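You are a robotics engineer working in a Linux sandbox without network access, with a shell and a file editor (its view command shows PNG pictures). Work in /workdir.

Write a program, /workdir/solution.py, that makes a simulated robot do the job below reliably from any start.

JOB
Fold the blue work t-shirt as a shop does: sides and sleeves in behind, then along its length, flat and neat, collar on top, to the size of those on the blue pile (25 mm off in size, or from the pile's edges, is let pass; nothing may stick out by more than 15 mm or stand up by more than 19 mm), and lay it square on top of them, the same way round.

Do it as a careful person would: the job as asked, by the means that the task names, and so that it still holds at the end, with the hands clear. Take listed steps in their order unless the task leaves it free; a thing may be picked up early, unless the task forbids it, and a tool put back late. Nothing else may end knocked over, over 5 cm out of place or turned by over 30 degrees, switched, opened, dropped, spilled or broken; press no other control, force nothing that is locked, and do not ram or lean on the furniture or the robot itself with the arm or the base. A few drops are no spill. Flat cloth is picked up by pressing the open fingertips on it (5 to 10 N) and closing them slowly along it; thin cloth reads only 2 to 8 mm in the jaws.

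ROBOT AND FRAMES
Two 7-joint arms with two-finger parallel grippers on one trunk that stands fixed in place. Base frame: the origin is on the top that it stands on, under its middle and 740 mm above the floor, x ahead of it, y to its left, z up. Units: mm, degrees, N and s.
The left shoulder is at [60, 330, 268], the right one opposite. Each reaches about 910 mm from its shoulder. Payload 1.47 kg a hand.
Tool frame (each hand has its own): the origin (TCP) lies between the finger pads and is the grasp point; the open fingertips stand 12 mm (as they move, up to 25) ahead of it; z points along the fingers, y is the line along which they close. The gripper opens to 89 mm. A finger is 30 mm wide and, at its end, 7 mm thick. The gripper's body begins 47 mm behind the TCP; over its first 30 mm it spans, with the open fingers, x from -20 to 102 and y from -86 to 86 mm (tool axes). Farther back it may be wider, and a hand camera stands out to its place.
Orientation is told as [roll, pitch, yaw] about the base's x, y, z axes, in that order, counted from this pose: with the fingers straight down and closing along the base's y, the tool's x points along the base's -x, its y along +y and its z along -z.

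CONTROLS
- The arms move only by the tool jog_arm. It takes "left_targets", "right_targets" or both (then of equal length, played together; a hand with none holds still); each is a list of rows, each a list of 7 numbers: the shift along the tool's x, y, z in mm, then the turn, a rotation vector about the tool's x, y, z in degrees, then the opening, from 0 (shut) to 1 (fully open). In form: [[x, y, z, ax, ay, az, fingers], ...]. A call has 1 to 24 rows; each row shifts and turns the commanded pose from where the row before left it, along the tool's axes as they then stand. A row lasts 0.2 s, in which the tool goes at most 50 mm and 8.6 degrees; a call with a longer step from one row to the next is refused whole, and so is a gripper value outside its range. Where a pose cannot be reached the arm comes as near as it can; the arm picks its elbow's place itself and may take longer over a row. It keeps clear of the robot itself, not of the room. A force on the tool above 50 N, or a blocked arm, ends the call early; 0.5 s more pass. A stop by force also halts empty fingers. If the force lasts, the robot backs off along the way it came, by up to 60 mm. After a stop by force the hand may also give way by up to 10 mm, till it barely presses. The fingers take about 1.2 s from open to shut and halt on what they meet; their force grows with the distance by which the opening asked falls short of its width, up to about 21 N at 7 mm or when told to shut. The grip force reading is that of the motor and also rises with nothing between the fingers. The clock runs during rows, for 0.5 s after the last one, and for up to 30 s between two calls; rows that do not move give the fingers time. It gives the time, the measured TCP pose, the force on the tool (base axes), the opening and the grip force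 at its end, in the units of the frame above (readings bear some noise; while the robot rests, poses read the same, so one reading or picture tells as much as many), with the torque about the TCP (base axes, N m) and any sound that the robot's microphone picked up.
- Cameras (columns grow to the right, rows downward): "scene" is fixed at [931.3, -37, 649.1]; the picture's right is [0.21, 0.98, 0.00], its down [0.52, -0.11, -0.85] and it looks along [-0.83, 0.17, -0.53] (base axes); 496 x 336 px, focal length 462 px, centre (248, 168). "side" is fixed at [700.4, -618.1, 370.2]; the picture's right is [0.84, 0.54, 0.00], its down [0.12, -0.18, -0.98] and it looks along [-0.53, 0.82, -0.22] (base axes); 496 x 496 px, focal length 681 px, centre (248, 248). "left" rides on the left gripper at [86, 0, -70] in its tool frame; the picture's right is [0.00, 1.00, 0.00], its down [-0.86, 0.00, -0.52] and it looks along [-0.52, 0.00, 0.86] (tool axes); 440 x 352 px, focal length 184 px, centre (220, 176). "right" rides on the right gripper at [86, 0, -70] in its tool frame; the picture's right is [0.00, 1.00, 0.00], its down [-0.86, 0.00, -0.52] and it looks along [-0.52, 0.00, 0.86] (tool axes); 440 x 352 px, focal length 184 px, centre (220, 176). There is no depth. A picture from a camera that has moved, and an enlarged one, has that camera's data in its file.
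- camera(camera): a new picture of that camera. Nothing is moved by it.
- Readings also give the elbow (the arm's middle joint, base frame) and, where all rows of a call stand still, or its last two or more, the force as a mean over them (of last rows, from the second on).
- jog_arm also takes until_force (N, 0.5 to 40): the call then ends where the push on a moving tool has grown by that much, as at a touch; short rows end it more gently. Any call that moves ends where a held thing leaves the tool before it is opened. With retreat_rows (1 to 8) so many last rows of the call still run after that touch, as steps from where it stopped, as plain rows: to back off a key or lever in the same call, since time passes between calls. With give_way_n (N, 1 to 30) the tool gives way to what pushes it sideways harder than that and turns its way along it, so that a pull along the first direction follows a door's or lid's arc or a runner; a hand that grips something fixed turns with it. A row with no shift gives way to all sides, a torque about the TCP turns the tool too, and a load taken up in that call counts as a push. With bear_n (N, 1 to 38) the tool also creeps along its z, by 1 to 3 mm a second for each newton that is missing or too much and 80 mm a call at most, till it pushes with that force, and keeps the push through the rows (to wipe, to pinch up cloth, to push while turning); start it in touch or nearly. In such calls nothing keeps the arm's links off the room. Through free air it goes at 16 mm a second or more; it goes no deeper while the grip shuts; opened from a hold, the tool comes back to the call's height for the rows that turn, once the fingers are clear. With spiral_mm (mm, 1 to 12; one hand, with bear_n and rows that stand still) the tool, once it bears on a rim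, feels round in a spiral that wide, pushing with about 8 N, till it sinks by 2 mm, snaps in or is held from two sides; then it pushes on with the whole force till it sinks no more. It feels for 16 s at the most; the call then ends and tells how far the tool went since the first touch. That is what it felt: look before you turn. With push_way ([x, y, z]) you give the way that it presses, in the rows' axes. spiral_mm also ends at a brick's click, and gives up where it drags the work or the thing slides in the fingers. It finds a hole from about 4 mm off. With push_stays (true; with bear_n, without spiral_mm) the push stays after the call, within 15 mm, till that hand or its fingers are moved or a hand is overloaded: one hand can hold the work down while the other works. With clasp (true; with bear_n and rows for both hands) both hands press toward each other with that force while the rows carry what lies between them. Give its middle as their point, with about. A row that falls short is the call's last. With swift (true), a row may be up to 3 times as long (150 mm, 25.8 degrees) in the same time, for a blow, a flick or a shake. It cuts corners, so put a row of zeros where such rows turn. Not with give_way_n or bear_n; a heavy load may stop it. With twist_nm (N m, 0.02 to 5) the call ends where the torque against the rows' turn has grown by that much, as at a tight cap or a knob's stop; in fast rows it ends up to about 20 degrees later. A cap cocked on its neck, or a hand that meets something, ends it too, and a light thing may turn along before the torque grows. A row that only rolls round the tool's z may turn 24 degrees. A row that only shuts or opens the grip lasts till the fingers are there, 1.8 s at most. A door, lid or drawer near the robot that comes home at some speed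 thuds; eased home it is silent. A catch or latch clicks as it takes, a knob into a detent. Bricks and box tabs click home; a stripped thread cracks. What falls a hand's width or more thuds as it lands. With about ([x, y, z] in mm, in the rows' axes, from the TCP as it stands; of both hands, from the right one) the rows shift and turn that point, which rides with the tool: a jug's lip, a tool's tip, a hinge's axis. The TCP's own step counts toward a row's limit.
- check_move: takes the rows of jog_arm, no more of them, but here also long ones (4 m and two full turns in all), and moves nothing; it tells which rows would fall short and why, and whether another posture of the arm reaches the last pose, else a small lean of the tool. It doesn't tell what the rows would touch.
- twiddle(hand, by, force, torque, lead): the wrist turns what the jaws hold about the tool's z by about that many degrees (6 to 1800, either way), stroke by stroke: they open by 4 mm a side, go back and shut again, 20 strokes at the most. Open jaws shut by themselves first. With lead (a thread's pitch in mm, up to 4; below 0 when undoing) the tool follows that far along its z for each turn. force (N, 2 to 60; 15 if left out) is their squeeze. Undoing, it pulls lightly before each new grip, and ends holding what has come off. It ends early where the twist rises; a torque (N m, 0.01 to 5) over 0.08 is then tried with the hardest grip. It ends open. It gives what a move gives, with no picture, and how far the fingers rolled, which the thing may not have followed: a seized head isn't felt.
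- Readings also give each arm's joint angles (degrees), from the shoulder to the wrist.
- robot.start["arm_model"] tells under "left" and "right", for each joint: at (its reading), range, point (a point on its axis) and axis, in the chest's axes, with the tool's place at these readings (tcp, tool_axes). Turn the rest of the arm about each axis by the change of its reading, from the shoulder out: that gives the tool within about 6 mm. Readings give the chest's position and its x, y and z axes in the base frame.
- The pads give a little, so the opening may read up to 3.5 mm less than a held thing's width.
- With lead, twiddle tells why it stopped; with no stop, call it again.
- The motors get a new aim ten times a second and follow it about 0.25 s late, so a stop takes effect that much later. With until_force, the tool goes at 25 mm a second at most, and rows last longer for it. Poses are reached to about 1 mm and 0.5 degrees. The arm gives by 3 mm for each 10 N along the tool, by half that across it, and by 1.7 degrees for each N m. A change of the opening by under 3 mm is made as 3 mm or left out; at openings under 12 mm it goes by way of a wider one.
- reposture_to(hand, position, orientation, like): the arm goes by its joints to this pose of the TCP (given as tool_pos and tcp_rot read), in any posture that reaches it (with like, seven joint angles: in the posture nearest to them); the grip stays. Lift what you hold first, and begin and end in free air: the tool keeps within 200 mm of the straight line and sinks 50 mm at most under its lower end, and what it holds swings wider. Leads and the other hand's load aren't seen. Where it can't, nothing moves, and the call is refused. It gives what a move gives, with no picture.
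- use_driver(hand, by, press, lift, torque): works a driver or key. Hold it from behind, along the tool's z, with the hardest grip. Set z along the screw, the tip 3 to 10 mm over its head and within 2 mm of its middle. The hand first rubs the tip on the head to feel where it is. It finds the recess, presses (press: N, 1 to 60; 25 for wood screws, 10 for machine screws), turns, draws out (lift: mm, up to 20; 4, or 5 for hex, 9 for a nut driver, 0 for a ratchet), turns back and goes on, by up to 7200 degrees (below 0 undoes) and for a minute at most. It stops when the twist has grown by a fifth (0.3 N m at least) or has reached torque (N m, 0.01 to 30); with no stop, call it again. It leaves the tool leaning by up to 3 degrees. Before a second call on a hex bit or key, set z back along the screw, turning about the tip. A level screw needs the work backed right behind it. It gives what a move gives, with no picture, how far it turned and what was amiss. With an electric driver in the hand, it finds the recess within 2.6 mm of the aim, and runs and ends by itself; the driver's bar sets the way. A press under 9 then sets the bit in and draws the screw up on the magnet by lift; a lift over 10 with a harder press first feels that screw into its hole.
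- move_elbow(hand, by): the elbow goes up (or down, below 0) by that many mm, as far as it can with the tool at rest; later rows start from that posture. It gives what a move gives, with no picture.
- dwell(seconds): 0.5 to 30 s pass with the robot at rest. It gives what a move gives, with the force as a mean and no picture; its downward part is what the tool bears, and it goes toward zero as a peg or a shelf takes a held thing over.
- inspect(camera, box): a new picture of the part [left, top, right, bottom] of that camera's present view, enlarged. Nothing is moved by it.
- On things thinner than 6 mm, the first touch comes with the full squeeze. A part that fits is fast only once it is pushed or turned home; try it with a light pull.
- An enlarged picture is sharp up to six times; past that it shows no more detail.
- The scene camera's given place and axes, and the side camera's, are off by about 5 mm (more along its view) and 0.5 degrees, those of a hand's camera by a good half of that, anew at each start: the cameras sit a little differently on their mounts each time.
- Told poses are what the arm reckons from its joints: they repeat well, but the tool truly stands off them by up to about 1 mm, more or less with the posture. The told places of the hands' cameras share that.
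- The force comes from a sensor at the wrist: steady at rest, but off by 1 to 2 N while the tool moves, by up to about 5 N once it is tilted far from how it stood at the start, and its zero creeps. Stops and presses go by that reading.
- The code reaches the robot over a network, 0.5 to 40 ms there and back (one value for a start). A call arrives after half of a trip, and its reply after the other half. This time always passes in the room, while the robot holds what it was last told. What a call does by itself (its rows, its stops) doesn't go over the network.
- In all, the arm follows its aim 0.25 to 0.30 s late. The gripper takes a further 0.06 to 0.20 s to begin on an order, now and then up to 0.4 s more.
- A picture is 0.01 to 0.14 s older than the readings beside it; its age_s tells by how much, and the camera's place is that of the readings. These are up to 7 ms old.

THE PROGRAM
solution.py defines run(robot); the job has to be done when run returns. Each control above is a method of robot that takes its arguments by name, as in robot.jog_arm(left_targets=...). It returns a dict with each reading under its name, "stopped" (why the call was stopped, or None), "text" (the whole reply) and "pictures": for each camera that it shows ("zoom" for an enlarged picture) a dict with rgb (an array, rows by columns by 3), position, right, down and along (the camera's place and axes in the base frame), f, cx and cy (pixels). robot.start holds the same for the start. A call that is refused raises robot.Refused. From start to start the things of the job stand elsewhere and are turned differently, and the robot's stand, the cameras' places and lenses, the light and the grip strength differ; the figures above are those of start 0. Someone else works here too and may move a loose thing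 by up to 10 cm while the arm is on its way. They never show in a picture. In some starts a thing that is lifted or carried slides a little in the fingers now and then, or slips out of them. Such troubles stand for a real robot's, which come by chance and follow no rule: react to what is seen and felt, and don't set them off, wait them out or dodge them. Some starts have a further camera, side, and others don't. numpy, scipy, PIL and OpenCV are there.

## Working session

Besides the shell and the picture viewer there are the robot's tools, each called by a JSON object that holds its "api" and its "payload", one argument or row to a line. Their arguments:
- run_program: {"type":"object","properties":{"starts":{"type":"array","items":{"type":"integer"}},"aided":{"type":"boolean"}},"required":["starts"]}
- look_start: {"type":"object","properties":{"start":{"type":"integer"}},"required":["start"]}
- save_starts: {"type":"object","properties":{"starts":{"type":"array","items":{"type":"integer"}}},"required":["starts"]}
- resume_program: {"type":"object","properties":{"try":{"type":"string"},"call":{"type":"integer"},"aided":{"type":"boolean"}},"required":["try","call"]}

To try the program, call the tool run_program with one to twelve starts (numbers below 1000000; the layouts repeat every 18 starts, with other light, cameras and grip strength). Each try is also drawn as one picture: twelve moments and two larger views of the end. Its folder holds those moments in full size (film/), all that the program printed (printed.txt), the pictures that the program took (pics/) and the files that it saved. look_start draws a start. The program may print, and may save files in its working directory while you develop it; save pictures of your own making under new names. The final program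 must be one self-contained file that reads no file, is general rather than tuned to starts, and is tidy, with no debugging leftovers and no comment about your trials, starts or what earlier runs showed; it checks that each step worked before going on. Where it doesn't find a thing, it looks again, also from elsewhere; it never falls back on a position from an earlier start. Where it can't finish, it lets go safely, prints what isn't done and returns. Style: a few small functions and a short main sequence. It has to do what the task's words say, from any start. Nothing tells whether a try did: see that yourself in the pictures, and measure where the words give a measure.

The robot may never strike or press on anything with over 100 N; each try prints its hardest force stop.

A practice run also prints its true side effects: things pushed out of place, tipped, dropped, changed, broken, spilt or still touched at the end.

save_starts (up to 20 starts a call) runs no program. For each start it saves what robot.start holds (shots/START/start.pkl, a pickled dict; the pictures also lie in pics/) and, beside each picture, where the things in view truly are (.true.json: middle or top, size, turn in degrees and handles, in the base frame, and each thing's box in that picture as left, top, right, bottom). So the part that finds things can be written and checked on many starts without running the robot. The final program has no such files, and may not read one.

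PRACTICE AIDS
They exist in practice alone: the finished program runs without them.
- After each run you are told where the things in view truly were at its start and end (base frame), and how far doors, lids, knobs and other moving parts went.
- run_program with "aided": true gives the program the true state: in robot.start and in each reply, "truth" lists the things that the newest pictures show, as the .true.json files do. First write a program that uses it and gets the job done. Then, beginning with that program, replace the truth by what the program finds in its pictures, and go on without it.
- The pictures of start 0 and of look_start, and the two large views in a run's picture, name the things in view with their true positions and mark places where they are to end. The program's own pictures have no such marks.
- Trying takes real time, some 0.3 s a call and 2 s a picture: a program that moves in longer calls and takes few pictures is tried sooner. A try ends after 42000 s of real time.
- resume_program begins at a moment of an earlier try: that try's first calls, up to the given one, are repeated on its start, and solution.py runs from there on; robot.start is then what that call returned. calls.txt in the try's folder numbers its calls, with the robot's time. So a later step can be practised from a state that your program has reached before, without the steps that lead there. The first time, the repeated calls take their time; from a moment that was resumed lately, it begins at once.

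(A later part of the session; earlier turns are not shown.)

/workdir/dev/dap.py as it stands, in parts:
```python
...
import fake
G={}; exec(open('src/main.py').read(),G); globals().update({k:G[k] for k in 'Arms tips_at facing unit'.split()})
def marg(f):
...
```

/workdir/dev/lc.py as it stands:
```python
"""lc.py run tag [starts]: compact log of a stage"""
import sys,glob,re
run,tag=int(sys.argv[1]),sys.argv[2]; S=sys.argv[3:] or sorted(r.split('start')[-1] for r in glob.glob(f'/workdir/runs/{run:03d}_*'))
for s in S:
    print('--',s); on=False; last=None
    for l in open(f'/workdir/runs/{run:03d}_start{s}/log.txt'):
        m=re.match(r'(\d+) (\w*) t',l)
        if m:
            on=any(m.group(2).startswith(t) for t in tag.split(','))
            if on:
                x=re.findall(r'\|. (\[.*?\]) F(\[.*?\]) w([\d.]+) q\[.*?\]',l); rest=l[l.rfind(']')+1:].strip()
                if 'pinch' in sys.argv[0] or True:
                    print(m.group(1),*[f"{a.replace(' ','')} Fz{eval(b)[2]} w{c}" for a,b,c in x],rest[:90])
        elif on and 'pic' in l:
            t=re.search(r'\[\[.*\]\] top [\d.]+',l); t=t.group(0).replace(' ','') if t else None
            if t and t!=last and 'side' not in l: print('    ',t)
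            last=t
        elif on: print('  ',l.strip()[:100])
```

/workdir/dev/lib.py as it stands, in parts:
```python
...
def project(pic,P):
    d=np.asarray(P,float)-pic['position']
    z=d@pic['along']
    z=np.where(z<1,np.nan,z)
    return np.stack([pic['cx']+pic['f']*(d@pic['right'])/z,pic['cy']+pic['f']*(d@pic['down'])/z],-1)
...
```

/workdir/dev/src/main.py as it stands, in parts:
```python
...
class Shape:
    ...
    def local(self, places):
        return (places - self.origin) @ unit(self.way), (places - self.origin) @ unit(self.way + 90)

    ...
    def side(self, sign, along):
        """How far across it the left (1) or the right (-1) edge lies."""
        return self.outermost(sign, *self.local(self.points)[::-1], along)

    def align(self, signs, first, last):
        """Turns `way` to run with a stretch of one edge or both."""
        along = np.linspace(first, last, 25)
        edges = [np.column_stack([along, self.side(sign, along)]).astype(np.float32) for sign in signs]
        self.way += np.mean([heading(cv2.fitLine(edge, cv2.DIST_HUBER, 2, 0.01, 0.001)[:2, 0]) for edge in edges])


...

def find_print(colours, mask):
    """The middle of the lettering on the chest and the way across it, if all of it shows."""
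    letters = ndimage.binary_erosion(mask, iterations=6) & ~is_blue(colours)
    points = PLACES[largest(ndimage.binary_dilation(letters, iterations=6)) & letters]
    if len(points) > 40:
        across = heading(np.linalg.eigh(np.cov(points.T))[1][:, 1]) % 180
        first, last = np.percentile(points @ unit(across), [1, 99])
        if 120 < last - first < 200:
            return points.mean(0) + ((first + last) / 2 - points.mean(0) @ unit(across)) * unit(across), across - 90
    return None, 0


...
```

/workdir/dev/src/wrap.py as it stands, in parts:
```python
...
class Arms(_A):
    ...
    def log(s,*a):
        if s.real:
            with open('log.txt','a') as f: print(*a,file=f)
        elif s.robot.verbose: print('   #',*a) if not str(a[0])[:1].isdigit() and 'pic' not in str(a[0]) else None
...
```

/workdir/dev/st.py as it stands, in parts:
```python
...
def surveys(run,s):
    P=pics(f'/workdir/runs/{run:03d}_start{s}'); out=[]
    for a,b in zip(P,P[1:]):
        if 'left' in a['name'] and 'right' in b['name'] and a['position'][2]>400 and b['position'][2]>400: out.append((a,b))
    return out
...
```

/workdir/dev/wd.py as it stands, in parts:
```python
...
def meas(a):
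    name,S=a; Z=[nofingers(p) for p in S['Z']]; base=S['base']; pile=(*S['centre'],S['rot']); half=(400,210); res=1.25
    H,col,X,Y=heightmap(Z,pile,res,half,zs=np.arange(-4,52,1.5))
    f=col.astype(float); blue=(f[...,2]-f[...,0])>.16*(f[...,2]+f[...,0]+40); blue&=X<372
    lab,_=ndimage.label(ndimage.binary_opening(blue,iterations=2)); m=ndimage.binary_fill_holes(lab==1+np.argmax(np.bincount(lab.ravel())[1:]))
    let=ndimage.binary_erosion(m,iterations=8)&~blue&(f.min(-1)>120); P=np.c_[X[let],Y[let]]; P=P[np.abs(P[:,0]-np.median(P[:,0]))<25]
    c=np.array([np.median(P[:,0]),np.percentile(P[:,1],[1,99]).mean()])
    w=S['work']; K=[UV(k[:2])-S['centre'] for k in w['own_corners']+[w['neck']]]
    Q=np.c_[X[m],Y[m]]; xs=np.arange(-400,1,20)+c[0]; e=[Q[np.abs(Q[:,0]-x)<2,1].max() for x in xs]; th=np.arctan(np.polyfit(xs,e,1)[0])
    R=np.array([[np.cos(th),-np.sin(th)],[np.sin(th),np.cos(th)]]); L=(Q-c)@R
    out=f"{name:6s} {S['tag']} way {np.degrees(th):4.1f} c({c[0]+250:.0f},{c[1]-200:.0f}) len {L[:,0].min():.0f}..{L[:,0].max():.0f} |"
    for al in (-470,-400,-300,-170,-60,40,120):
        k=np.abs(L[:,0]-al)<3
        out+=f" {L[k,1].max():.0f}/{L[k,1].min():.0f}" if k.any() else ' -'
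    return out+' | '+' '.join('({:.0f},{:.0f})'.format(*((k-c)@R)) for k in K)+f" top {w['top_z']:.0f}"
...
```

```bash
cd /workdir/dev; sed -i "s/w=S\['work'\]; K=\[UV(k\[:2\])-S\['centre'\] for k in w\['own_corners'\]+\[w\['neck'\]\]\]/w=S['work'] or dict(own_corners=[],top_z=0); K=[UV(k[:2])-S['centre'] for k in w['own_corners']+([w['neck']] if 'neck' in w else [])]/" wd.py; python3 wd.py 24; python3 me.py 24 laid; cp o.png o1.png; python3 me.py 24 end; grep -h "TROUBLE\|REFUSED\|stopped" ../runs/024_*/log.txt | cut -c1-60; python3 hm.py 24 end
```

```text
198    fron way  1.3 c(404,-194) len -510..194 | 118/-140 117/-143 120/-139 113/-137 121/-137 119/-145 115/-141 |  top 0
199    fron way  1.6 c(415,-216) len -501..189 | 119/-124 123/-122 128/-120 131/-115 128/-111 125/-114 119/-117 |  top 0
200    fron way  0.4 c(405,-199) len -504..190 | 107/-163 116/-148 121/-139 122/-128 119/-124 117/-123 114/-121 |  top 0
201    fron way  1.2 c(394,-182) len -499..186 | 104/-152 111/-152 121/-148 124/-142 116/-141 115/-147 109/-149 |  top 0
202    fron way  1.8 c(399,-184) len -509..191 | 106/-167 112/-158 117/-154 120/-149 114/-151 114/-162 107/-161 |  top 0
203    fron way  2.4 c(401,-194) len -514..185 | 109/-158 115/-139 114/-138 119/-139 116/-137 117/-142 112/-139 |  top 0
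204    fron way  5.0 c(396,-201) len -511..194 | 118/-129 120/-115 124/-117 128/-124 121/-123 118/-129 114/-133 |  top 0
205    fron way  1.3 c(396,-189) len -513..193 | 104/-154 112/-152 113/-148 115/-150 112/-154 111/-155 111/-154 |  top 0
206    fron way -0.1 c(406,-193) len -501..192 | 112/-150 116/-142 118/-139 122/-131 117/-129 114/-132 113/-132 |  top 0
207    fron way  3.6 c(388,-156) len -521..185 | 118/-185 126/-169 108/-177 122/-192 123/-208 114/-209 115/-163 |  top 0
208    fron way  0.7 c(395,-174) len -503..188 | 93/-167 100/-161 106/-155 93/-145 110/-139 115/-137 120/-134 |  top 0
209    fron way  2.4 c(392,-197) len -501..187 | 124/-156 107/-156 111/-149 110/-139 107/-136 111/-139 116/-137 |  top 0
198  W298 [-153,145] L365 [-182,183] | -134/129 -139/129 -142/137 -151/145 -152/143 | fold -177 -179 -179
199  W288 [-139,149] L362 [-181,181] | -134/127 -136/133 -133/137 -136/145 -137/149 | fold -164 -175 -180
200  W281 [-142,139] L360 [-170,190] | -134/126 -135/132 -132/135 -136/133 -142/131 | fold -166 -169 -170
201  W309 [-162,147] L369 [-182,187] | -130/134 -135/135 -147/138 -162/144 -160/141 | fold -182 -180 -180
202  W316 [-152,164] L359 [-177,182] | -136/136 -137/137 -145/146 -152/164 -152/162 | fold -175 -175 -173
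203  W286 [-153,133] L371 [-181,190] | -130/132 -140/130 -143/129 -151/132 -152/132 | fold -181 -179 -174
204  W293 [-142,151] L367 [-182,185] | -132/130 -133/130 -135/136 -139/145 -141/149 | fold -175 -180 -181
205  W321 [-164,157] L370 [-189,181] | -130/138 -133/138 -140/141 -156/157 -161/150 | fold -188 -183 -180
206  W289 [-156,133] L367 [-175,192] | -139/127 -136/126 -143/129 -150/133 -155/130 | fold -173 -174 -173
207  W383 [-173,210] L388 [-204,184] | -159/157 -166/171 -168/197 -172/209 -169/148 | fold -181 -196 -200
208  W299 [-156,143] L365 [-182,183] | -130/133 -130/134 -137/132 -148/138 -156/143 | fold -182 -182 -179
209  W293 [-148,145] L368 [-179,189] | -131/130 -131/129 -138/132 -146/140 -144/145 | fold -178 -174 -169
198  W302 [-157,145] L365 [-182,183] | -132/129 -140/129 -143/134 -150/145 -157/145 | fold -176 -180 -177
199  W291 [-139,152] L359 [-179,180] | -134/127 -135/134 -132/138 -135/148 -136/152 | fold -166 -177 -179
200  W280 [-143,137] L362 [-170,192] | -134/126 -135/135 -132/135 -135/131 -142/131 | fold -166 -169 -170
201  W305 [-159,146] L370 [-181,189] | -131/134 -135/137 -145/141 -158/141 -159/145 | fold -180 -180 -178
202  W314 [-153,161] L360 [-178,182] | -135/135 -138/139 -145/145 -151/157 -153/158 | fold -178 -177 -173
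203  W289 [-156,133] L375 [-182,193] | -133/131 -140/129 -146/128 -154/132 -156/132 | fold -179 -182 -172
204  W298 [-148,150] L367 [-182,185] | -131/130 -132/131 -135/136 -140/142 -148/147 | fold -177 -182 -179
205  W315 [-161,154] L369 [-187,182] | -131/137 -136/140 -143/142 -157/154 -155/149 | fold -186 -186 -179
206  W290 [-158,132] L369 [-175,194] | -138/129 -136/128 -143/128 -152/131 -158/132 | fold -174 -173 -173
207  W374 [-169,205] L387 [-202,185] | -157/159 -160/172 -165/194 -167/205 -164/146 | fold -184 -196 -200
208  W300 [-158,142] L366 [-182,184] | -130/133 -133/131 -141/133 -147/138 -157/142 | fold -178 -180 -179
209  W293 [-148,145] L368 [-178,190] | -132/130 -130/130 -139/134 -146/138 -145/144 | fold -178 -176 -170
24/198 end top 0 med 22 p99 32 
24/199 end top 0 med 16 p99 34 
24/200 end top 0 med 14 p99 23 
24/201 end top 0 med 23 p99 36 
24/202 end top 0 med 17 p99 28 
24/203 end top 0 med 23 p99 30 
24/204 end top 0 med 20 p99 30 
24/205 end top 0 med 18 p99 28 
24/206 end top 0 med 14 p99 40 
24/207 end top 0 med 20 p99 36 
24/208 end top 0 med 20 p99 32 
24/209 end top 0 med 20 p99 29 
```

View /workdir/dev/o.png

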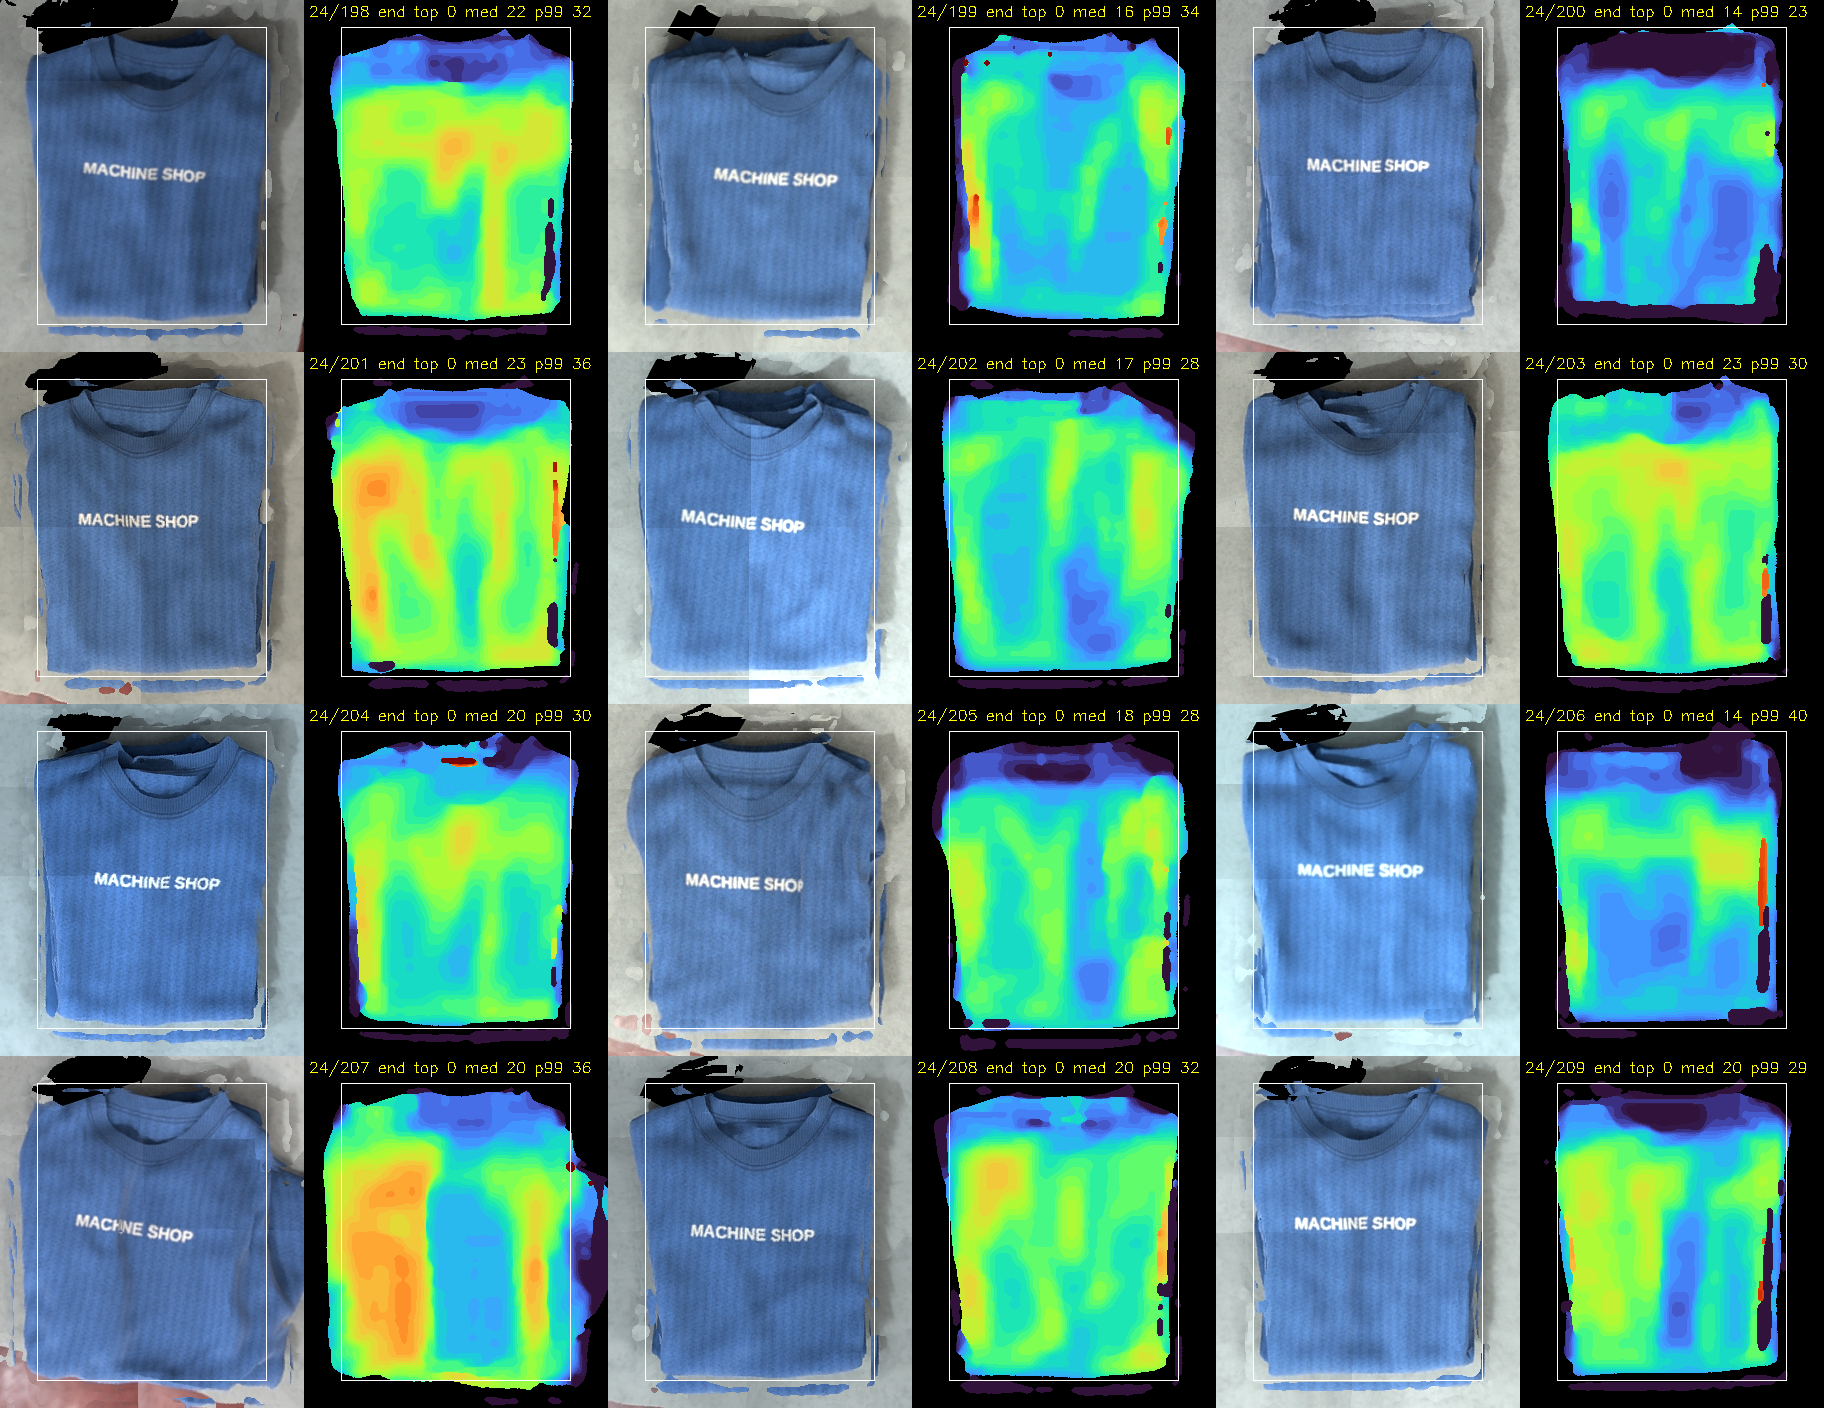

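```bash
cd /workdir/dev; python3 lc.py 024 fold_front_side 207 202 205 199 200| cut -c1-170; for s in 198 199 200 201 202 203 204 205 206 207 208 209; do echo -n "$s: "; grep -h " fold_\| lay_on\| spread" ../runs/024_start$s/log.txt | grep -v TROUB | awk '{t=$2; n=0; for(i=1;i<=NF;i++) if($i ~ /^w[0-9]/){n++; w[n]=substr($i,2)}; if(w[1]<12&&w[2]<12){ if(!prev) printf "%s:%s/%s ",substr(t,1,7),w[1],w[2]; prev=1} else prev=0}'; echo; done; python3 hm.py 24 fron >/dev/null
```

```text
-- 207
42 [555,103,314] Fz-0.8 w26.7 [-98,-299,120] Fz0.2 w27.3 
43 [523,-265,120] Fz0.3 w26.7 [-97,-299,120] Fz0.1 w27.3 
46 [522,-265,60] Fz1.0 w39.6 [-97,-299,84] Fz0.7 w39.6 right joints allow a t
47 [522,-265,53] Fz0.2 w0.0 [-101,-298,76] Fz0.6 w0.0 
48 [522,-265,53] Fz0.2 w21.9 [-100,-298,77] Fz0.7 w21.9 
49 [523,-266,5] Fz0.4 w48.9 [-98,-299,11] Fz0.3 w48.9 
50 [523,-268,2] Fz8.0 w8.7 [-98,-299,8] Fz7.6 w3.3 
51 [523,-268,2] Fz8.2 w8.7 [-98,-299,8] Fz2.5 w22.5 
52 [523,-268,2] Fz8.1 w8.7 [-99,-299,23] Fz0.0 w40.5 chest position: [0.0, 0.0,
53 [523,-268,2] Fz8.1 w8.7 [-105,-299,8] Fz10.7 w2.7 
54 [529,-252,25] Fz-0.1 w3.6 [-106,-298,8] Fz4.2 w2.7 right joints allow a t
55 [529,-218,58] Fz-0.6 w3.6 [-106,-298,8] Fz4.1 w2.7 right joints allow a t
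56 [529,-218,59] Fz0.0 w26.7 [-106,-298,8] Fz4.6 w26.4 
57 [531,-218,154] Fz0.3 w26.7 [-92,-298,99] Fz0.3 w26.7 
-- 202
46 [554,103,314] Fz0.6 w26.6 [-78,-314,120] Fz0.0 w26.6 
47 [521,-278,119] Fz0.1 w26.6 [-77,-314,120] Fz-0.2 w26.6 
50 [520,-278,6] Fz0.0 w40.3 [-78,-315,10] Fz0.0 w40.0 
51 [521,-280,2] Fz8.7 w4.0 [-77,-315,7] Fz9.4 w4.7 
52 [531,-63,260] Fz-0.5 w2.5 [-83,-165,202] Fz-0.4 w4.3 
53 [523,-328,6] Fz1.1 w2.5 [-82,-349,6] Fz2.9 w4.7 
54 [523,-327,8] Fz2.8 w26.3 [-82,-349,6] Fz1.8 w27.4 
55 [527,-339,99] Fz-0.2 w26.3 [-79,-361,98] Fz0.1 w26.6 
-- 205
42 [555,103,314] Fz-0.5 w27.0 [-90,-313,120] Fz-0.4 w27.0 
43 [516,-288,120] Fz-0.2 w27.0 [-90,-313,120] Fz-0.7 w27.0 
46 [515,-288,5] Fz-0.1 w39.5 [-89,-313,11] Fz-0.7 w39.5 
47 [517,-290,3] Fz8.8 w3.4 [-90,-314,8] Fz9.3 w4.6 
48 [533,-73,259] Fz-1.1 w3.4 [-95,-162,202] Fz-0.4 w4.2 
49 [518,-338,6] Fz0.4 w3.4 [-94,-347,7] Fz1.6 w4.6 
50 [517,-338,8] Fz2.4 w27.0 [-93,-348,7] Fz1.4 w26.2 
51 [521,-349,101] Fz0.3 w27.0 [-89,-360,99] Fz-0.6 w26.2 
-- 199
39 [553,104,314] Fz0.2 w26.7 [-60,-304,121] Fz0.2 w26.7 
40 [552,-265,120] Fz0.5 w26.7 [-60,-304,120] Fz0.4 w26.7 
43 [552,-264,5] Fz0.5 w40.5 [-59,-305,10] Fz0.2 w39.6 
44 [553,-266,2] Fz8.6 w2.7 [-59,-305,6] Fz9.2 w3.6 
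45 [554,-267,3] Fz2.9 w21.6 [-59,-305,6] Fz9.1 w3.6 
46 [552,-263,1] Fz3.8 w49.2 [-59,-305,6] Fz8.8 w3.6 
47 [552,-265,2] Fz9.4 w3.6 [-59,-305,6] Fz9.1 w3.6 
48 [562,-40,267] Fz-1.1 w3.6 [-68,-145,211] Fz-0.3 w3.6 
49 [556,-314,8] Fz0.8 w3.6 [-62,-340,7] Fz6.2 w3.6 
50 [556,-314,9] Fz0.3 w26.7 [-62,-340,9] Fz-0.1 w26.4 
51 [559,-325,100] Fz-0.1 w26.7 [-58,-351,98] Fz0.2 w26.4 
-- 200
39 [553,104,314] Fz-0.5 w26.2 [-75,-317,120] Fz0.1 w26.2 
40 [536,-264,120] Fz-0.1 w26.2 [-75,-317,120] Fz0.1 w26.2 
43 [537,-263,4] Fz-0.1 w40.0 [-75,-316,10] Fz0.4 w40.0 
44 [538,-265,2] Fz9.5 w4.5 [-76,-316,7] Fz11.9 w4.5 
45 [542,-37,271] Fz-0.6 w3.8 [-87,-154,214] Fz-0.1 w4.5 
46 [541,-311,6] Fz1.2 w3.8 [-78,-352,8] Fz3.4 w5.1 
47 [541,-311,6] Fz2.6 w25.9 [-78,-352,7] Fz2.3 w26.9 
48 [544,-323,99] Fz0.6 w25.9 [-75,-363,99] Fz0.3 w27.2 
198: 
199: 
200: 
201: 
202: 
203: 
204: 
205: 
206: 
207: fold_fr:0.0/0.0 
208: 
209: 
```

View /workdir/dev/o.png

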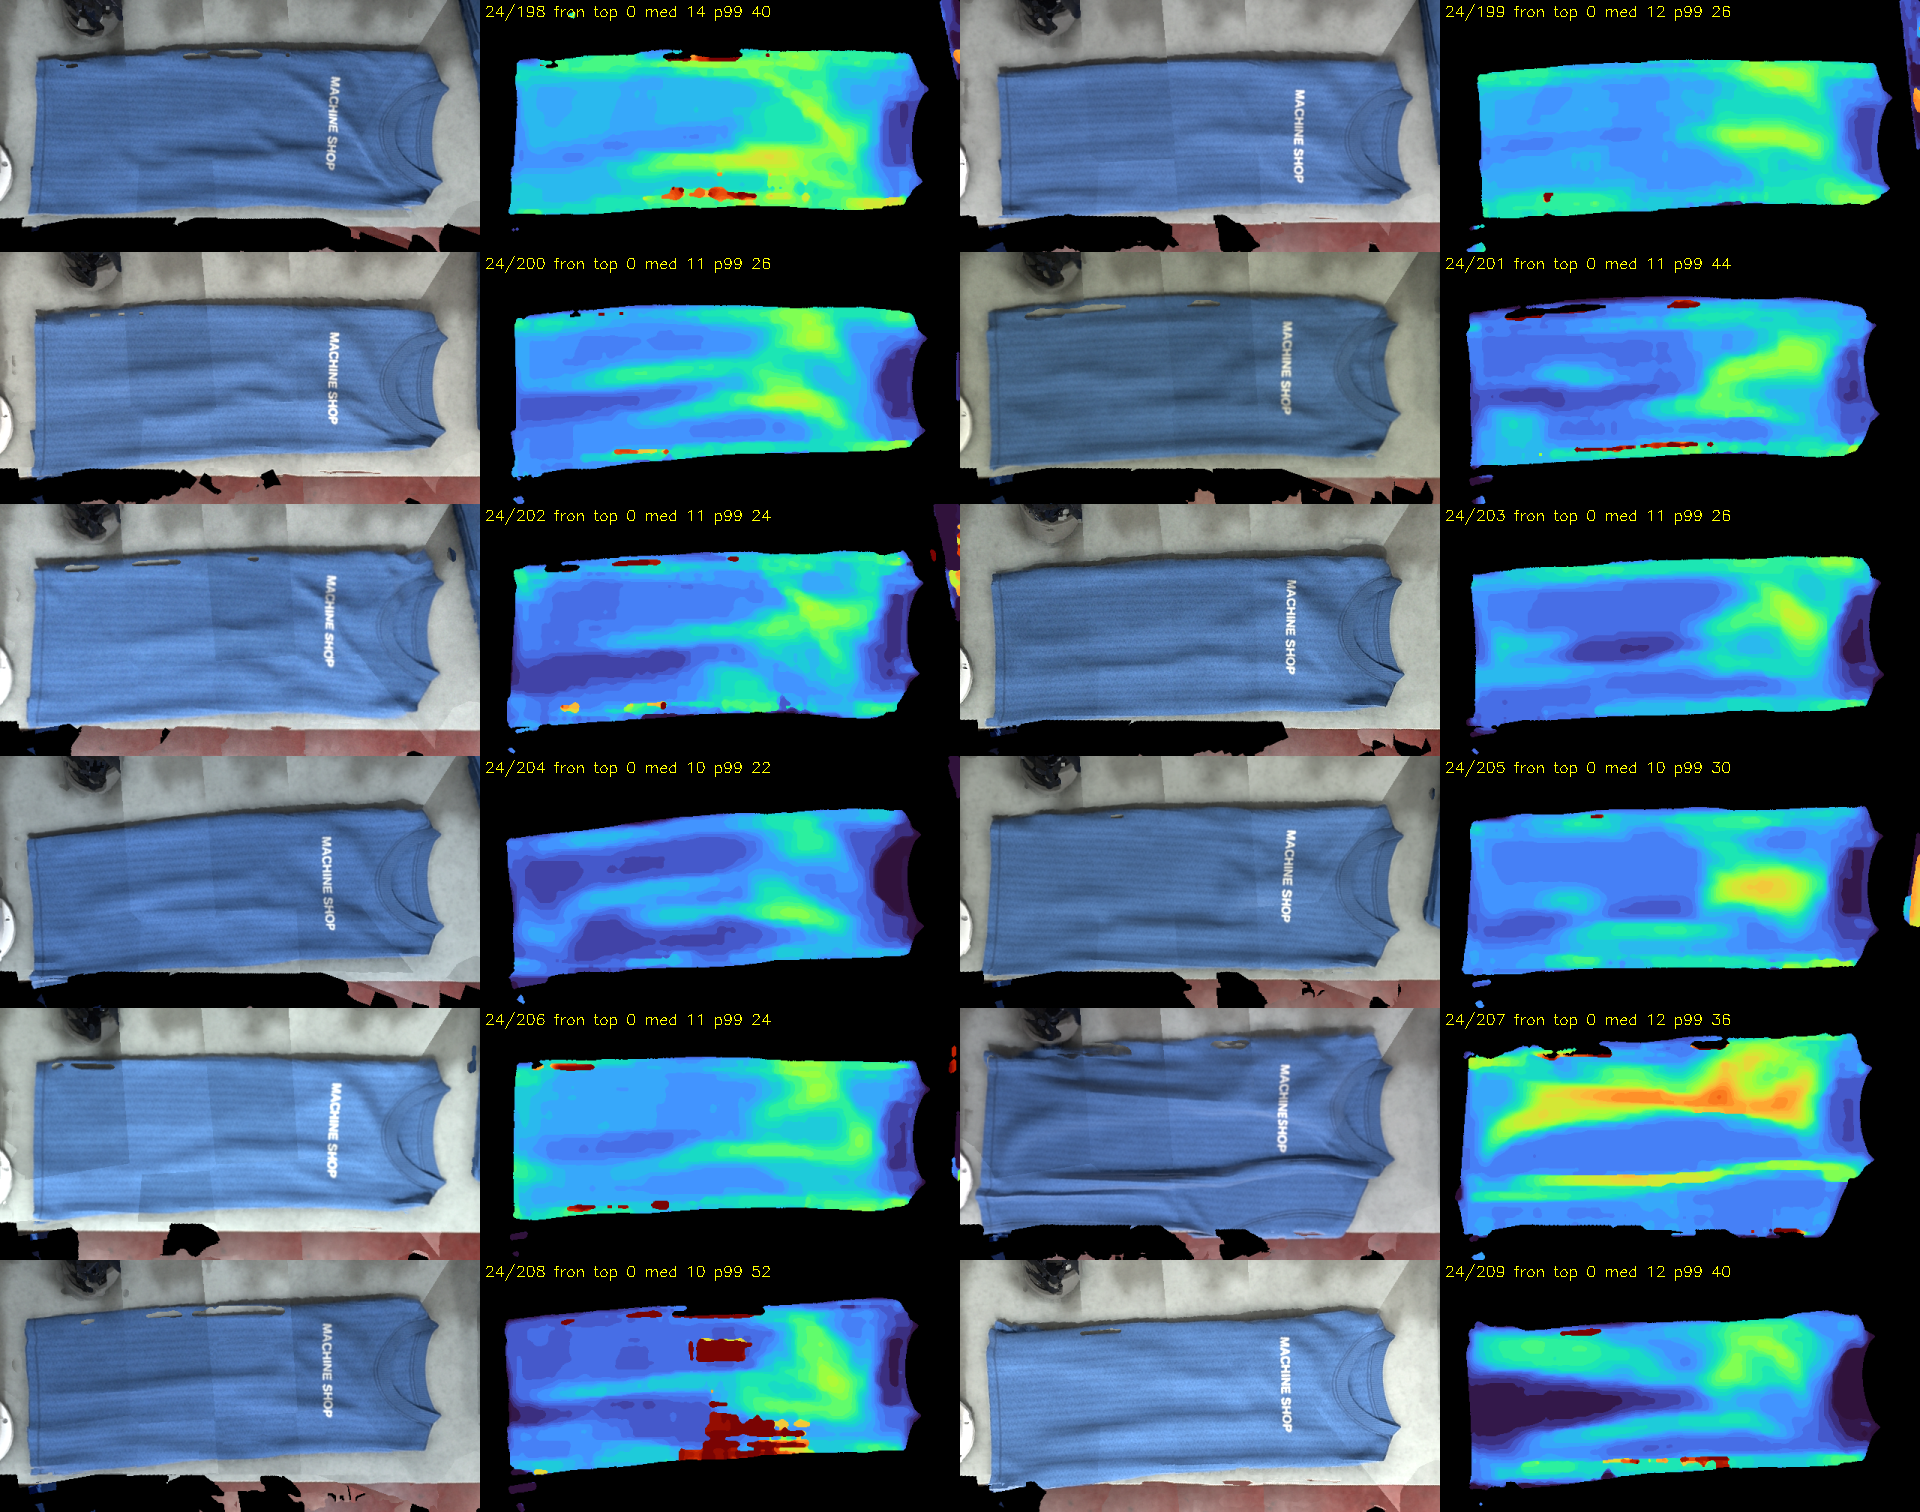

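```bash
cd /workdir/dev; grep -h "^4[2-9] \|^5[0-5] " ../runs/024_start207/log.txt | sed 's/|l.*|r/|r/' | cut -c1-420; echo; grep -l "short" ../runs/02[2-4]_*/log.txt; for s in 198 199 200 201 202 203 204 205 206 208 209; do grep -h " fold_front" ../runs/024_start$s/log.txt | sed -n 3p | sed 's/.*|r/r/' | cut -c1-90; done; for s in 198 207 205; do python3 lc.py 024 fold_wall_side $s | cut -c1-120; done
```

```text
42 fold_front_side t95.5 r3262 |r [-98, -299, 120] F[0.3, -0.3, 0.2] w27.3 q[40, -52, 0, 170, -3, 87, -7]  
43 fold_front_side t100.2 r3266 |r [-97, -299, 120] F[0.4, -0.2, 0.1] w27.3 q[40, -52, 0, 170, -3, 87, -7]  
46 fold_front_side t101.3 r3268 |r [-97, -299, 84] F[-0.0, -0.3, 0.7] w39.6 q[40, -48, 0, 174, -3, 78, -6]  ached as far as the arm can: row 2 (row 2: the arm would meet the robot's body; short by 24.0 mm and 0.0 degrees) left joints allow a turn about the tool's z of: [280.0, -110.0] right joints allow a t
47 fold_front_side t103.5 r3271 |r [-101, -298, 76] F[0.2, -0.4, 0.6] w0.0 q[40, -48, 0, 176, -3, 77, -6]  
48 fold_front_side t104.7 r3272 |r [-100, -298, 77] F[0.1, -0.2, 0.7] w21.9 q[40, -48, 0, 176, -3, 77, -6]  
49 fold_front_side t105.9 r3280 |r [-98, -299, 11] F[0.1, -0.3, 0.3] w48.9 q[39, -29, 1, 180, -4, 54, -5]  
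50 fold_front_side t113.9 r3549 |r [-98, -299, 8] F[0.4, -1.1, 7.6] w3.3 q[39, -29, 1, 180, -4, 53, -5]  
51 fold_front_side t115.5 r3604 |r [-98, -299, 8] F[-0.0, -0.7, 2.5] w22.5 q[39, -29, 1, 180, -4, 53, -5]  
52 fold_front_side t116.9 r3647 |r [-99, -299, 23] F[0.3, -0.6, 0.0] w40.5 q[39, -33, 0, 179, -4, 59, -6]  ached as far as the arm can: row 1 (row 1: the arm would meet the robot's body; short by 8.0 mm and 0.0 degrees) right joints allow a turn about the tool's z of: [20.0, 0.0] chest position: [0.0, 0.0,
53 fold_front_side t124.9 r3922 |r [-105, -299, 8] F[-0.5, -1.5, 10.7] w2.7 q[39, -31, 0, 181, -4, 54, -6]  
54 fold_front_side t126.2 r3970 |r [-106, -298, 8] F[0.5, -0.5, 4.2] w2.7 q[53, -32, -20, 181, -18, 56, 3]  ached as far as the arm can: row 1 (row 1: the arm would meet the robot's body; short by 27.0 mm and 0.0 degrees) left joints allow a turn about the tool's z of: [280.0, -150.0] right joints allow a t
55 fold_front_side t127.0 r3993 |r [-106, -298, 8] F[0.6, -0.2, 4.1] w2.7 q[53, -32, -20, 181, -18, 56, 3]  ached as far as the arm can: row 1 (row 1: the arm would meet the robot's body; short by 23.0 mm and 2.0 degrees) left joints allow a turn about the tool's z of: [280.0, -110.0] right joints allow a t

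../runs/022_start1/log.txt
../runs/022_start12/log.txt
../runs/022_start15/log.txt
../runs/022_start3/log.txt
../runs/022_start4/log.txt
../runs/022_start8/log.txt
../runs/022_start9/log.txt
../runs/023_start9/log.txt
../runs/024_start199/log.txt
../runs/024_start200/log.txt
../runs/024_start207/log.txt
r [-80, -301, 11] F[-0.4, 0.1, 0.1] w40.1 q[38, -28, 1, 178, -4, 51, -6]  
r [-59, -305, 10] F[-0.3, -0.1, 0.2] w39.6 q[38, -28, 1, 179, -4, 48, -7]  
r [-75, -316, 10] F[0.1, -0.1, 0.4] w40.0 q[34, -28, 1, 178, -6, 50, -10]  
r [-74, -302, 10] F[-0.4, 0.1, 0.1] w39.6 q[37, -27, 1, 178, -4, 50, -6]  
r [-78, -315, 10] F[-0.0, -0.3, 0.0] w40.0 q[34, -28, 1, 179, -6, 50, -9]  
r [-72, -309, 11] F[-0.6, 0.4, 0.1] w39.6 q[37, -29, 0, 179, -5, 50, -8]  
r [-74, -320, 10] F[-0.2, -0.5, 0.5] w40.0 q[33, -29, 2, 179, -7, 49, -11]  
r [-89, -313, 11] F[0.7, -0.0, -0.7] w39.5 q[34, -27, 1, 178, -6, 52, -8]  
r [-78, -295, 10] F[0.1, 0.1, 0.0] w39.6 q[40, -27, 0, 178, -3, 51, -5]  
r [-78, -307, 10] F[-0.3, 0.6, 0.2] w40.0 q[37, -29, 0, 179, -5, 51, -7]  
r [-77, -323, 10] F[-0.1, 0.9, 0.0] w39.8 q[32, -28, 1, 179, -8, 50, -11]  
-- 198
35 [554,104,314] Fz0.2 w26.9 [-25,-191,120] Fz0.3 w26.5 
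36 [544,-79,120] Fz0.2 w26.9 [-26,-191,120] Fz0.2 w26.5 
39 [545,-78,5] Fz0.3 w40.1 [-26,-192,6] Fz0.1 w40.1 
40 [547,-80,2] Fz8.5 w4.1 [-25,-191,3] Fz7.1 w4.1 
41 [619,-322,299] Fz-0.7 w4.1 [13,-377,241] Fz-0.4 w3.7 
42 [498,-23,7] Fz1.1 w4.1 [-85,-75,7] Fz0.4 w3.7 
43 [499,-23,7] Fz0.2 w26.9 [-85,-75,7] Fz0.0 w26.9 
44 [498,-11,99] Fz0.5 w26.9 [-83,-75,102] Fz0.2 w26.9 
-- 207
25 [553,104,314] Fz-0.7 w26.7 [-45,-213,120] Fz0.2 w26.4 
26 [526,-93,120] Fz0.4 w26.7 [-45,-213,120] Fz0.2 w26.4 
29 [527,-94,5] Fz0.6 w39.9 [-47,-214,8] Fz0.1 w40.5 
30 [529,-95,2] Fz9.0 w3.9 [-46,-213,5] Fz7.9 w3.3 
31 [529,-95,2] Fz9.1 w3.9 [-46,-213,6] Fz1.5 w21.9 
32 [529,-95,2] Fz8.8 w3.9 [-49,-215,5] Fz0.7 w49.2 
33 [529,-95,2] Fz8.9 w3.9 [-47,-214,5] Fz9.4 w8.1 
34 [603,-336,299] Fz-1.0 w3.6 [-5,-399,241] Fz-0.6 w3.9 
35 [501,-24,7] Fz0.1 w3.6 [-85,-74,8] Fz3.8 w3.9 
36 [500,-25,7] Fz0.1 w26.7 [-86,-74,9] Fz0.1 w26.7 
37 [502,-13,100] Fz-0.5 w26.7 [-83,-75,103] Fz0.1 w27.3 
-- 205
28 [553,104,314] Fz-0.5 w27.4 [-48,-206,119] Fz-0.4 w27.0 
29 [523,-100,120] Fz-0.2 w27.4 [-48,-206,119] Fz-0.4 w27.0 
32 [524,-99,5] Fz0.0 w39.9 [-47,-206,9] Fz-0.4 w39.9 
33 [526,-102,3] Fz8.0 w3.4 [-46,-205,5] Fz8.7 w4.2 
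34 [595,-342,300] Fz-1.0 w3.4 [-11,-392,240] Fz-1.1 w4.2 
35 [497,-25,7] Fz0.1 w3.4 [-85,-76,7] Fz0.5 w4.2 
36 [497,-25,8] Fz1.0 w26.2 [-85,-75,8] Fz-0.1 w27.0 
37 [497,-14,99] Fz-0.4 w27.0 [-82,-75,102] Fz-0.4 w27.0 
```

```bash
cd /workdir/dev; cat st.py; grep -h "short" ../runs/024_start199/log.txt ../runs/024_start200/log.txt ../runs/023_start9/log.txt | sed 's/q\[[^]]*\]//g; s/F\[[^]]*\]//g' | cut -c1-260; ls ../runs/024_start202/pics | head -50 | tr '\n' ' '; grep -n " pic " ../runs/024_start202/log.txt | head -30 | tr '\n' ' '
```

```text
"""st.py run k starts... : k-th survey (0 heap, 1 after A, ...) of each start"""
from v import *
def surveys(run,s):
    P=pics(f'/workdir/runs/{run:03d}_start{s}'); out=[]
    for a,b in zip(P,P[1:]):
        if 'left' in a['name'] and 'right' in b['name'] and a['position'][2]>400 and b['position'][2]>400: out.append((a,b))
    return out
def topv(pair,u=(-200,760),v=(-400,220),res=1.5,z=6):
    U,V=np.meshgrid(np.arange(u[0],u[1],res),np.arange(v[1],v[0],-res)); P=np.stack([(U-V)*S2,(U+V)*S2,np.full(U.shape,z)],-1)
    ims=[]
    for p in pair:
        uv=np.nan_to_num(project(p,P),nan=-99).astype(np.float32)-.5
        ims.append(cv2.remap(p['rgb'][:208],uv[...,0],uv[...,1],cv2.INTER_CUBIC))
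    im=np.where(U[...,None]>310,ims[0],ims[1])
    return grid_uv(np.ascontiguousarray(im),u,v,res,200)
if __name__=='__main__':
    run,k=int(sys.argv[1]),int(sys.argv[2]); S=list(map(int,sys.argv[3:])) or sorted(int(r.split('start')[-1]) for r in glob.glob(f'/workdir/runs/{run:03d}_*'))
    ims=[]
    for s in S:
        sv=surveys(run,s); ims.append(topv(sv[k]) if k<len(sv) else np.zeros((10,10,3),np.uint8))
    sheet(ims,3,640,names=list(map(str,S)),asp=620/960,gain=1.25)
96 lay_on_pile t182.3 r4321 |l [840, -221, 80]  w7.5  |r [714, -241, 74]  w6.3    reach, approached as far as the arm can: row 16 (row 16: the arm is stretched; short by 13.0 mm and 8.0 degrees) left joints allow a turn about the tool's z of: [240.0, -140.0] r
93 lay_on_pile t180.8 r4417 |l [821, -241, 74]  w7.0  |r [717, -266, 74]  w6.4    reach, approached as far as the arm can: row 15 (row 15: the arm is stretched; short by 5.0 mm and 2.0 degrees) left joints allow a turn about the tool's z of: [240.0, -140.0] ri
100 lay_on_pile t185.4 r3928 |l [825, -280, 77]  w6.8  |r [714, -299, 71]  w7.6    reach, approached as far as the arm can: row 16 (row 16: the arm is stretched; short by 10.0 mm and 6.0 degrees) left joints allow a turn about the tool's z of: [250.0, -130.0] 
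000_left.json 000_left.png 000_right.json 000_right.png 000_scene.json 000_scene.png 000_side.json 000_side.png 003_left.json 003_left.png 012_left.json 012_left.png 014_left.json 014_left.png 016_right.json 016_right.png 020_left.json 020_left.png 038_left.json 038_left.png 041_right.json 041_right.png 045_right.json 045_right.png 046_left.json 046_left.png 057_left.json 057_left.png 059_right.json 059_right.png 063_right.json 063_right.png 064_left.json 064_left.png 078_zoom.json 078_zoom.png 080_zoom.json 080_zoom.png 082_zoom.json 082_zoom.png 084_zoom.json 084_zoom.png 087_zoom.json 087_zoom.png 089_zoom.json 089_zoom.png 091_zoom.json 091_zoom.png 093_zoom.json 093_zoom.png 2:   pic 2 left 12:   pic 9 left 15:   pic 11 left 17:   pic 13 right 20:   pic 16 left 33:   pic 29 left 35:   pic 31 right 38:   pic 34 right 39:   pic 35 left 47:   pic 43 left 49:   pic 45 right 52:   pic 48 right 53:   pic 49 left 63:   pic 59 right 65:   pic 61 right 67:   pic 63 right 69:   pic 65 right 71:   pic 67 right 73:   pic 69 right 75:   pic 71 right 77:   pic 73 right 79:   pic 75 right 81:   pic 77 left 83:   pic 79 right 91:   pic 86 left 94:   pic 88 left 96:   pic 90 right 100:   pic 94 right 101:   pic 95 left 113:   pic 106 left 
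```

```bash
cd /workdir/dev; cat > ab.py <<'E'
"""ab.py run: edge profiles after A, B and C from the program's own surveys"""
from st import *
import re
G={}; exec(open('src/main.py').read(),G); PL=G['PLACES']
def shape(pair,level=6):
    ims=[]
    for p in pair:
        P=np.dstack([PL,np.full(PL.shape[:2],level)])@G['BENCH'].T
        uv=np.nan_to_num(project(p,P),nan=-99).astype(np.float32)-.5
        ims.append(cv2.remap(p['rgb'][:208].astype(np.float32)+1,uv[...,0],uv[...,1],cv2.INTER_LINEAR))
    c=np.where(PL[...,:1]>310,*ims); m=G['is_blue'](c)
    m2=G['largest'](m&(PL[...,0]<612-0.0*PL[...,1]))
    return G['Shape'](m2,*G['find_print'](c,m2))
def pinches(run,s,tag):
    for l in open(f'/workdir/runs/{run:03d}_start{s}/log.txt'):
        m=re.search(tag+r' .*\|l (\[.*?\]).* w([\d.]+) .*\|r (\[.*?\]).* w([\d.]+) ',l)
        if m and 30<float(m[2])<70 and eval(m[1])[2]<15: return np.array(eval(m[3])[:2]),np.array(eval(m[1])[:2])
if __name__=='__main__':
  for run in map(int,sys.argv[1].split(',')):
    for s in sorted(int(r.split('start')[-1]) for r in glob.glob(f'/workdir/runs/{run:03d}_*')):
        sv=surveys(run,s); 
        try:
            A,B,C=shape(sv[1]),shape(sv[2]),shape(sv[3],10); o=f'{s:4d}'
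            for name,S,last,tag in (('A',A,-160,'fold_wall_side'),('B',B,0,'fold_front_side'),('C',C,0,None)):
                w0=S.way
                for _ in range(2): S.align([1],-400,last)
                al=np.array([-440,-300,-170,-60,40,110])
                o+=f" {name} c({S.origin[0]:.0f},{S.origin[1]:.0f}) way {S.way:.1f}/{w0:.1f} "
                if name!='A': o+='W'+','.join(f'{x:.0f}' for x in S.side(1,al))
                else: o+=f'W{np.median(S.side(1,al[:3])):.0f}'
                if name=='C': o+=' F'+','.join(f'{x:.0f}' for x in S.side(-1,al[2:]))
                if tag:
                    h,sh=pinches(run,s,tag); o+=' pin '+','.join(f'{S.local(x)[1]:.0f}' for x in (h,sh))+f' @{S.local(sh)[0]:.0f}'
                o+=' |'
            print(o)
        except Exception as e: print(s,'?',repr(e))
E
python3 ab.py 23,24
```

```text
   0 A c(416,-214) way 6.5/2.5 W232 pin 115,122 @121 | B c(376,-170) way 3.0/5.2 W133,130,125,131,146,152 pin -136,-132 @134 | C c(383,-209) way 5.6/5.2 W134,149,150,149,144,139 F-121,-124,-136,-149 |
   1 A c(422,-218) way 8.5/5.7 W245 pin 115,121 @125 | B c(393,-151) way 4.0/7.2 W128,126,133,126,134,140 pin -136,-132 @139 | C c(405,-198) way 4.5/2.0 W137,144,148,139,132,124 F-125,-130,-133,-145 |
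   2 A c(404,-211) way 12.3/6.3 W249 pin 127,119 @119 | B c(372,-154) way 3.7/3.3 W127,118,113,120,130,132 pin -148,-144 @133 | C c(391,-204) way 1.9/-3.4 W127,139,142,137,133,125 F-144,-146,-151,-153 |
   3 A c(419,-231) way 6.5/6.1 W246 pin 124,119 @137 | B c(395,-147) way 3.5/5.1 W128,130,130,123,129,134 pin -135,-133 @143 | C c(402,-201) way 3.7/1.0 W134,137,141,130,127,127 F-128,-139,-143,-154 |
   4 A c(417,-219) way 8.3/8.2 W245 pin 123,119 @129 | B c(398,-145) way 5.4/6.5 W135,135,137,127,134,131 pin -133,-127 @144 | C c(409,-196) way 3.7/2.5 W133,140,143,134,132,127 F-121,-122,-125,-131 |
   6 A c(418,-219) way 9.0/4.6 W245 pin 126,118 @129 | B c(388,-147) way 5.2/5.2 W132,127,125,123,132,130 pin -144,-143 @134 | C c(400,-192) way 4.5/2.4 W135,142,144,137,135,128 F-131,-132,-140,-149 |
   7 A c(425,-217) way 8.6/5.3 W242 pin 117,122 @119 | B c(384,-150) way 2.8/7.8 W110,101,97,105,130,135 pin -164,-162 @132 | C c(395,-195) way 3.3/1.0 W121,129,132,127,131,131 F-149,-153,-161,-165 |
   8 A c(420,-212) way 11.8/2.5 W248 pin 129,118 @123 | B c(380,-164) way 3.5/2.1 W139,133,125,136,158,150 pin -133,-130 @127 | C c(399,-206) way 1.5/-5.7 W143,149,148,151,149,141 F-144,-127,-129,-133 |
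   9 A c(422,-212) way 8.7/4.9 W230 pin 124,119 @126 | B c(391,-152) way 4.3/6.7 W130,127,121,131,142,144 pin -141,-138 @135 | C c(402,-208) way 3.7/2.7 W133,138,136,143,142,133 F-135,-128,-133,-139 |
  12 A c(416,-223) way 6.7/3.4 W232 pin 121,121 @128 | B c(386,-151) way 4.8/4.1 W132,123,118,131,142,139 pin -143,-139 @136 | C c(409,-227) way 0.4/-2.1 W144,147,148,147,139,132 F-126,-119,-115,-126 |
  14 A c(416,-215) way 7.7/4.4 W241 pin 112,123 @130 | B c(390,-151) way 4.8/5.1 W132,132,127,126,136,136 pin -138,-131 @138 | C c(405,-202) way 2.5/1.6 W131,135,136,135,133,131 F-137,-127,-130,-137 |
  15 A c(418,-209) way 9.2/6.6 W242 pin 121,121 @120 | B c(389,-154) way 5.1/4.8 W135,133,127,131,145,155 pin -133,-131 @136 | C c(400,-207) way 4.7/1.1 W139,148,154,147,144,137 F-124,-121,-125,-132 |
 198 A c(428,-205) way 11.8/4.6 W252 pin 105,101 @140 | B c(383,-151) way 2.1/1.0 W111,114,110,111,128,129 pin -133,-129 @140 | C c(401,-197) way 2.1/-3.1 W124,130,132,128,124,121 F-131,-129,-136,-147 |
 199 A c(427,-222) way 6.4/5.2 W233 pin 106,101 @132 | B c(407,-141) way 3.3/5.5 W107,111,110,107,117,123 pin -136,-131 @138 | C c(422,-217) way 1.4/0.2 W124,130,131,129,126,122 F-117,-106,-104,-114 |
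 200 A c(418,-211) way 7.6/4.2 W236 pin 106,100 @134 | B c(391,-146) way 4.6/3.3 W117,112,114,111,121,121 pin -132,-129 @136 | C c(406,-196) way 1.7/-1.2 W115,123,123,124,119,117 F-127,-114,-119,-123 |
 201 A c(418,-222) way 8.2/4.4 W249 pin 108,93 @133 | B c(378,-143) way 1.4/4.7 W94,99,95,102,120,122 pin -148,-134 @144 | C c(387,-195) way 2.0/-5.9 W120,129,133,125,125,121 F-128,-133,-139,-152 |
 202 A c(416,-218) way 11.0/7.9 W262 pin 106,100 @138 | B c(381,-145) way 3.1/1.7 W103,101,96,100,119,131 pin -145,-141 @132 | C c(395,-185) way 2.1/-1.3 W109,118,117,115,116,113 F-147,-149,-153,-159 |
 203 A c(420,-210) way 9.6/6.2 W242 pin 106,100 @128 | B c(381,-146) way 3.1/6.2 W108,108,105,105,118,128 pin -138,-135 @140 | C c(394,-196) way 2.6/0.7 W114,120,122,121,120,113 F-137,-134,-140,-145 |
 204 A c(409,-203) way 10.9/9.0 W241 pin 106,100 @141 | B c(383,-141) way 5.2/3.2 W114,111,107,109,116,118 pin -137,-133 @139 | C c(393,-201) way 6.2/2.0 W126,127,130,129,125,120 F-119,-119,-124,-134 |
 205 A c(421,-222) way 11.1/3.3 W265 pin 106,101 @125 | B c(381,-152) way 2.0/1.2 W99,98,100,94,113,122 pin -145,-141 @129 | C c(396,-196) way 1.0/-6.2 W104,117,119,109,111,112 F-141,-151,-155,-160 |
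 206 A c(412,-210) way 10.5/7.0 W253 pin 106,99 @140 | B c(386,-139) way 2.6/2.4 W109,112,111,108,119,124 pin -135,-133 @136 | C c(400,-193) way -0.4/-1.9 W116,119,118,121,119,120 F-132,-125,-127,-134 |
 207 A c(412,-221) way 12.4/4.1 W270 pin 106,99 @139 | B c(376,-151) way 2.9/3.3 W120,115,112,119,124,128 pin -124,-122 @141 | C c(382,-159) way 2.4/1.0 W109,115,116,117,121,123 F-188,-193,-197,-190 |
 208 A c(418,-216) way 10.9/5.6 W256 pin 106,99 @140 | B c(386,-147) way 3.0/1.8 W112,107,114,104,119,125 pin -135,-130 @137 | C c(388,-180) way 3.4/0.5 W115,122,124,114,114,114 F-128,-131,-135,-141 |
 209 A c(420,-214) way 8.4/3.6 W243 pin 106,94 @131 | B c(382,-143) way 3.6/7.8 W105,96,92,99,115,124 pin -151,-136 @137 | C c(390,-196) way 3.5/4.1 W119,113,113,112,116,122 F-136,-130,-133,-141 |
```

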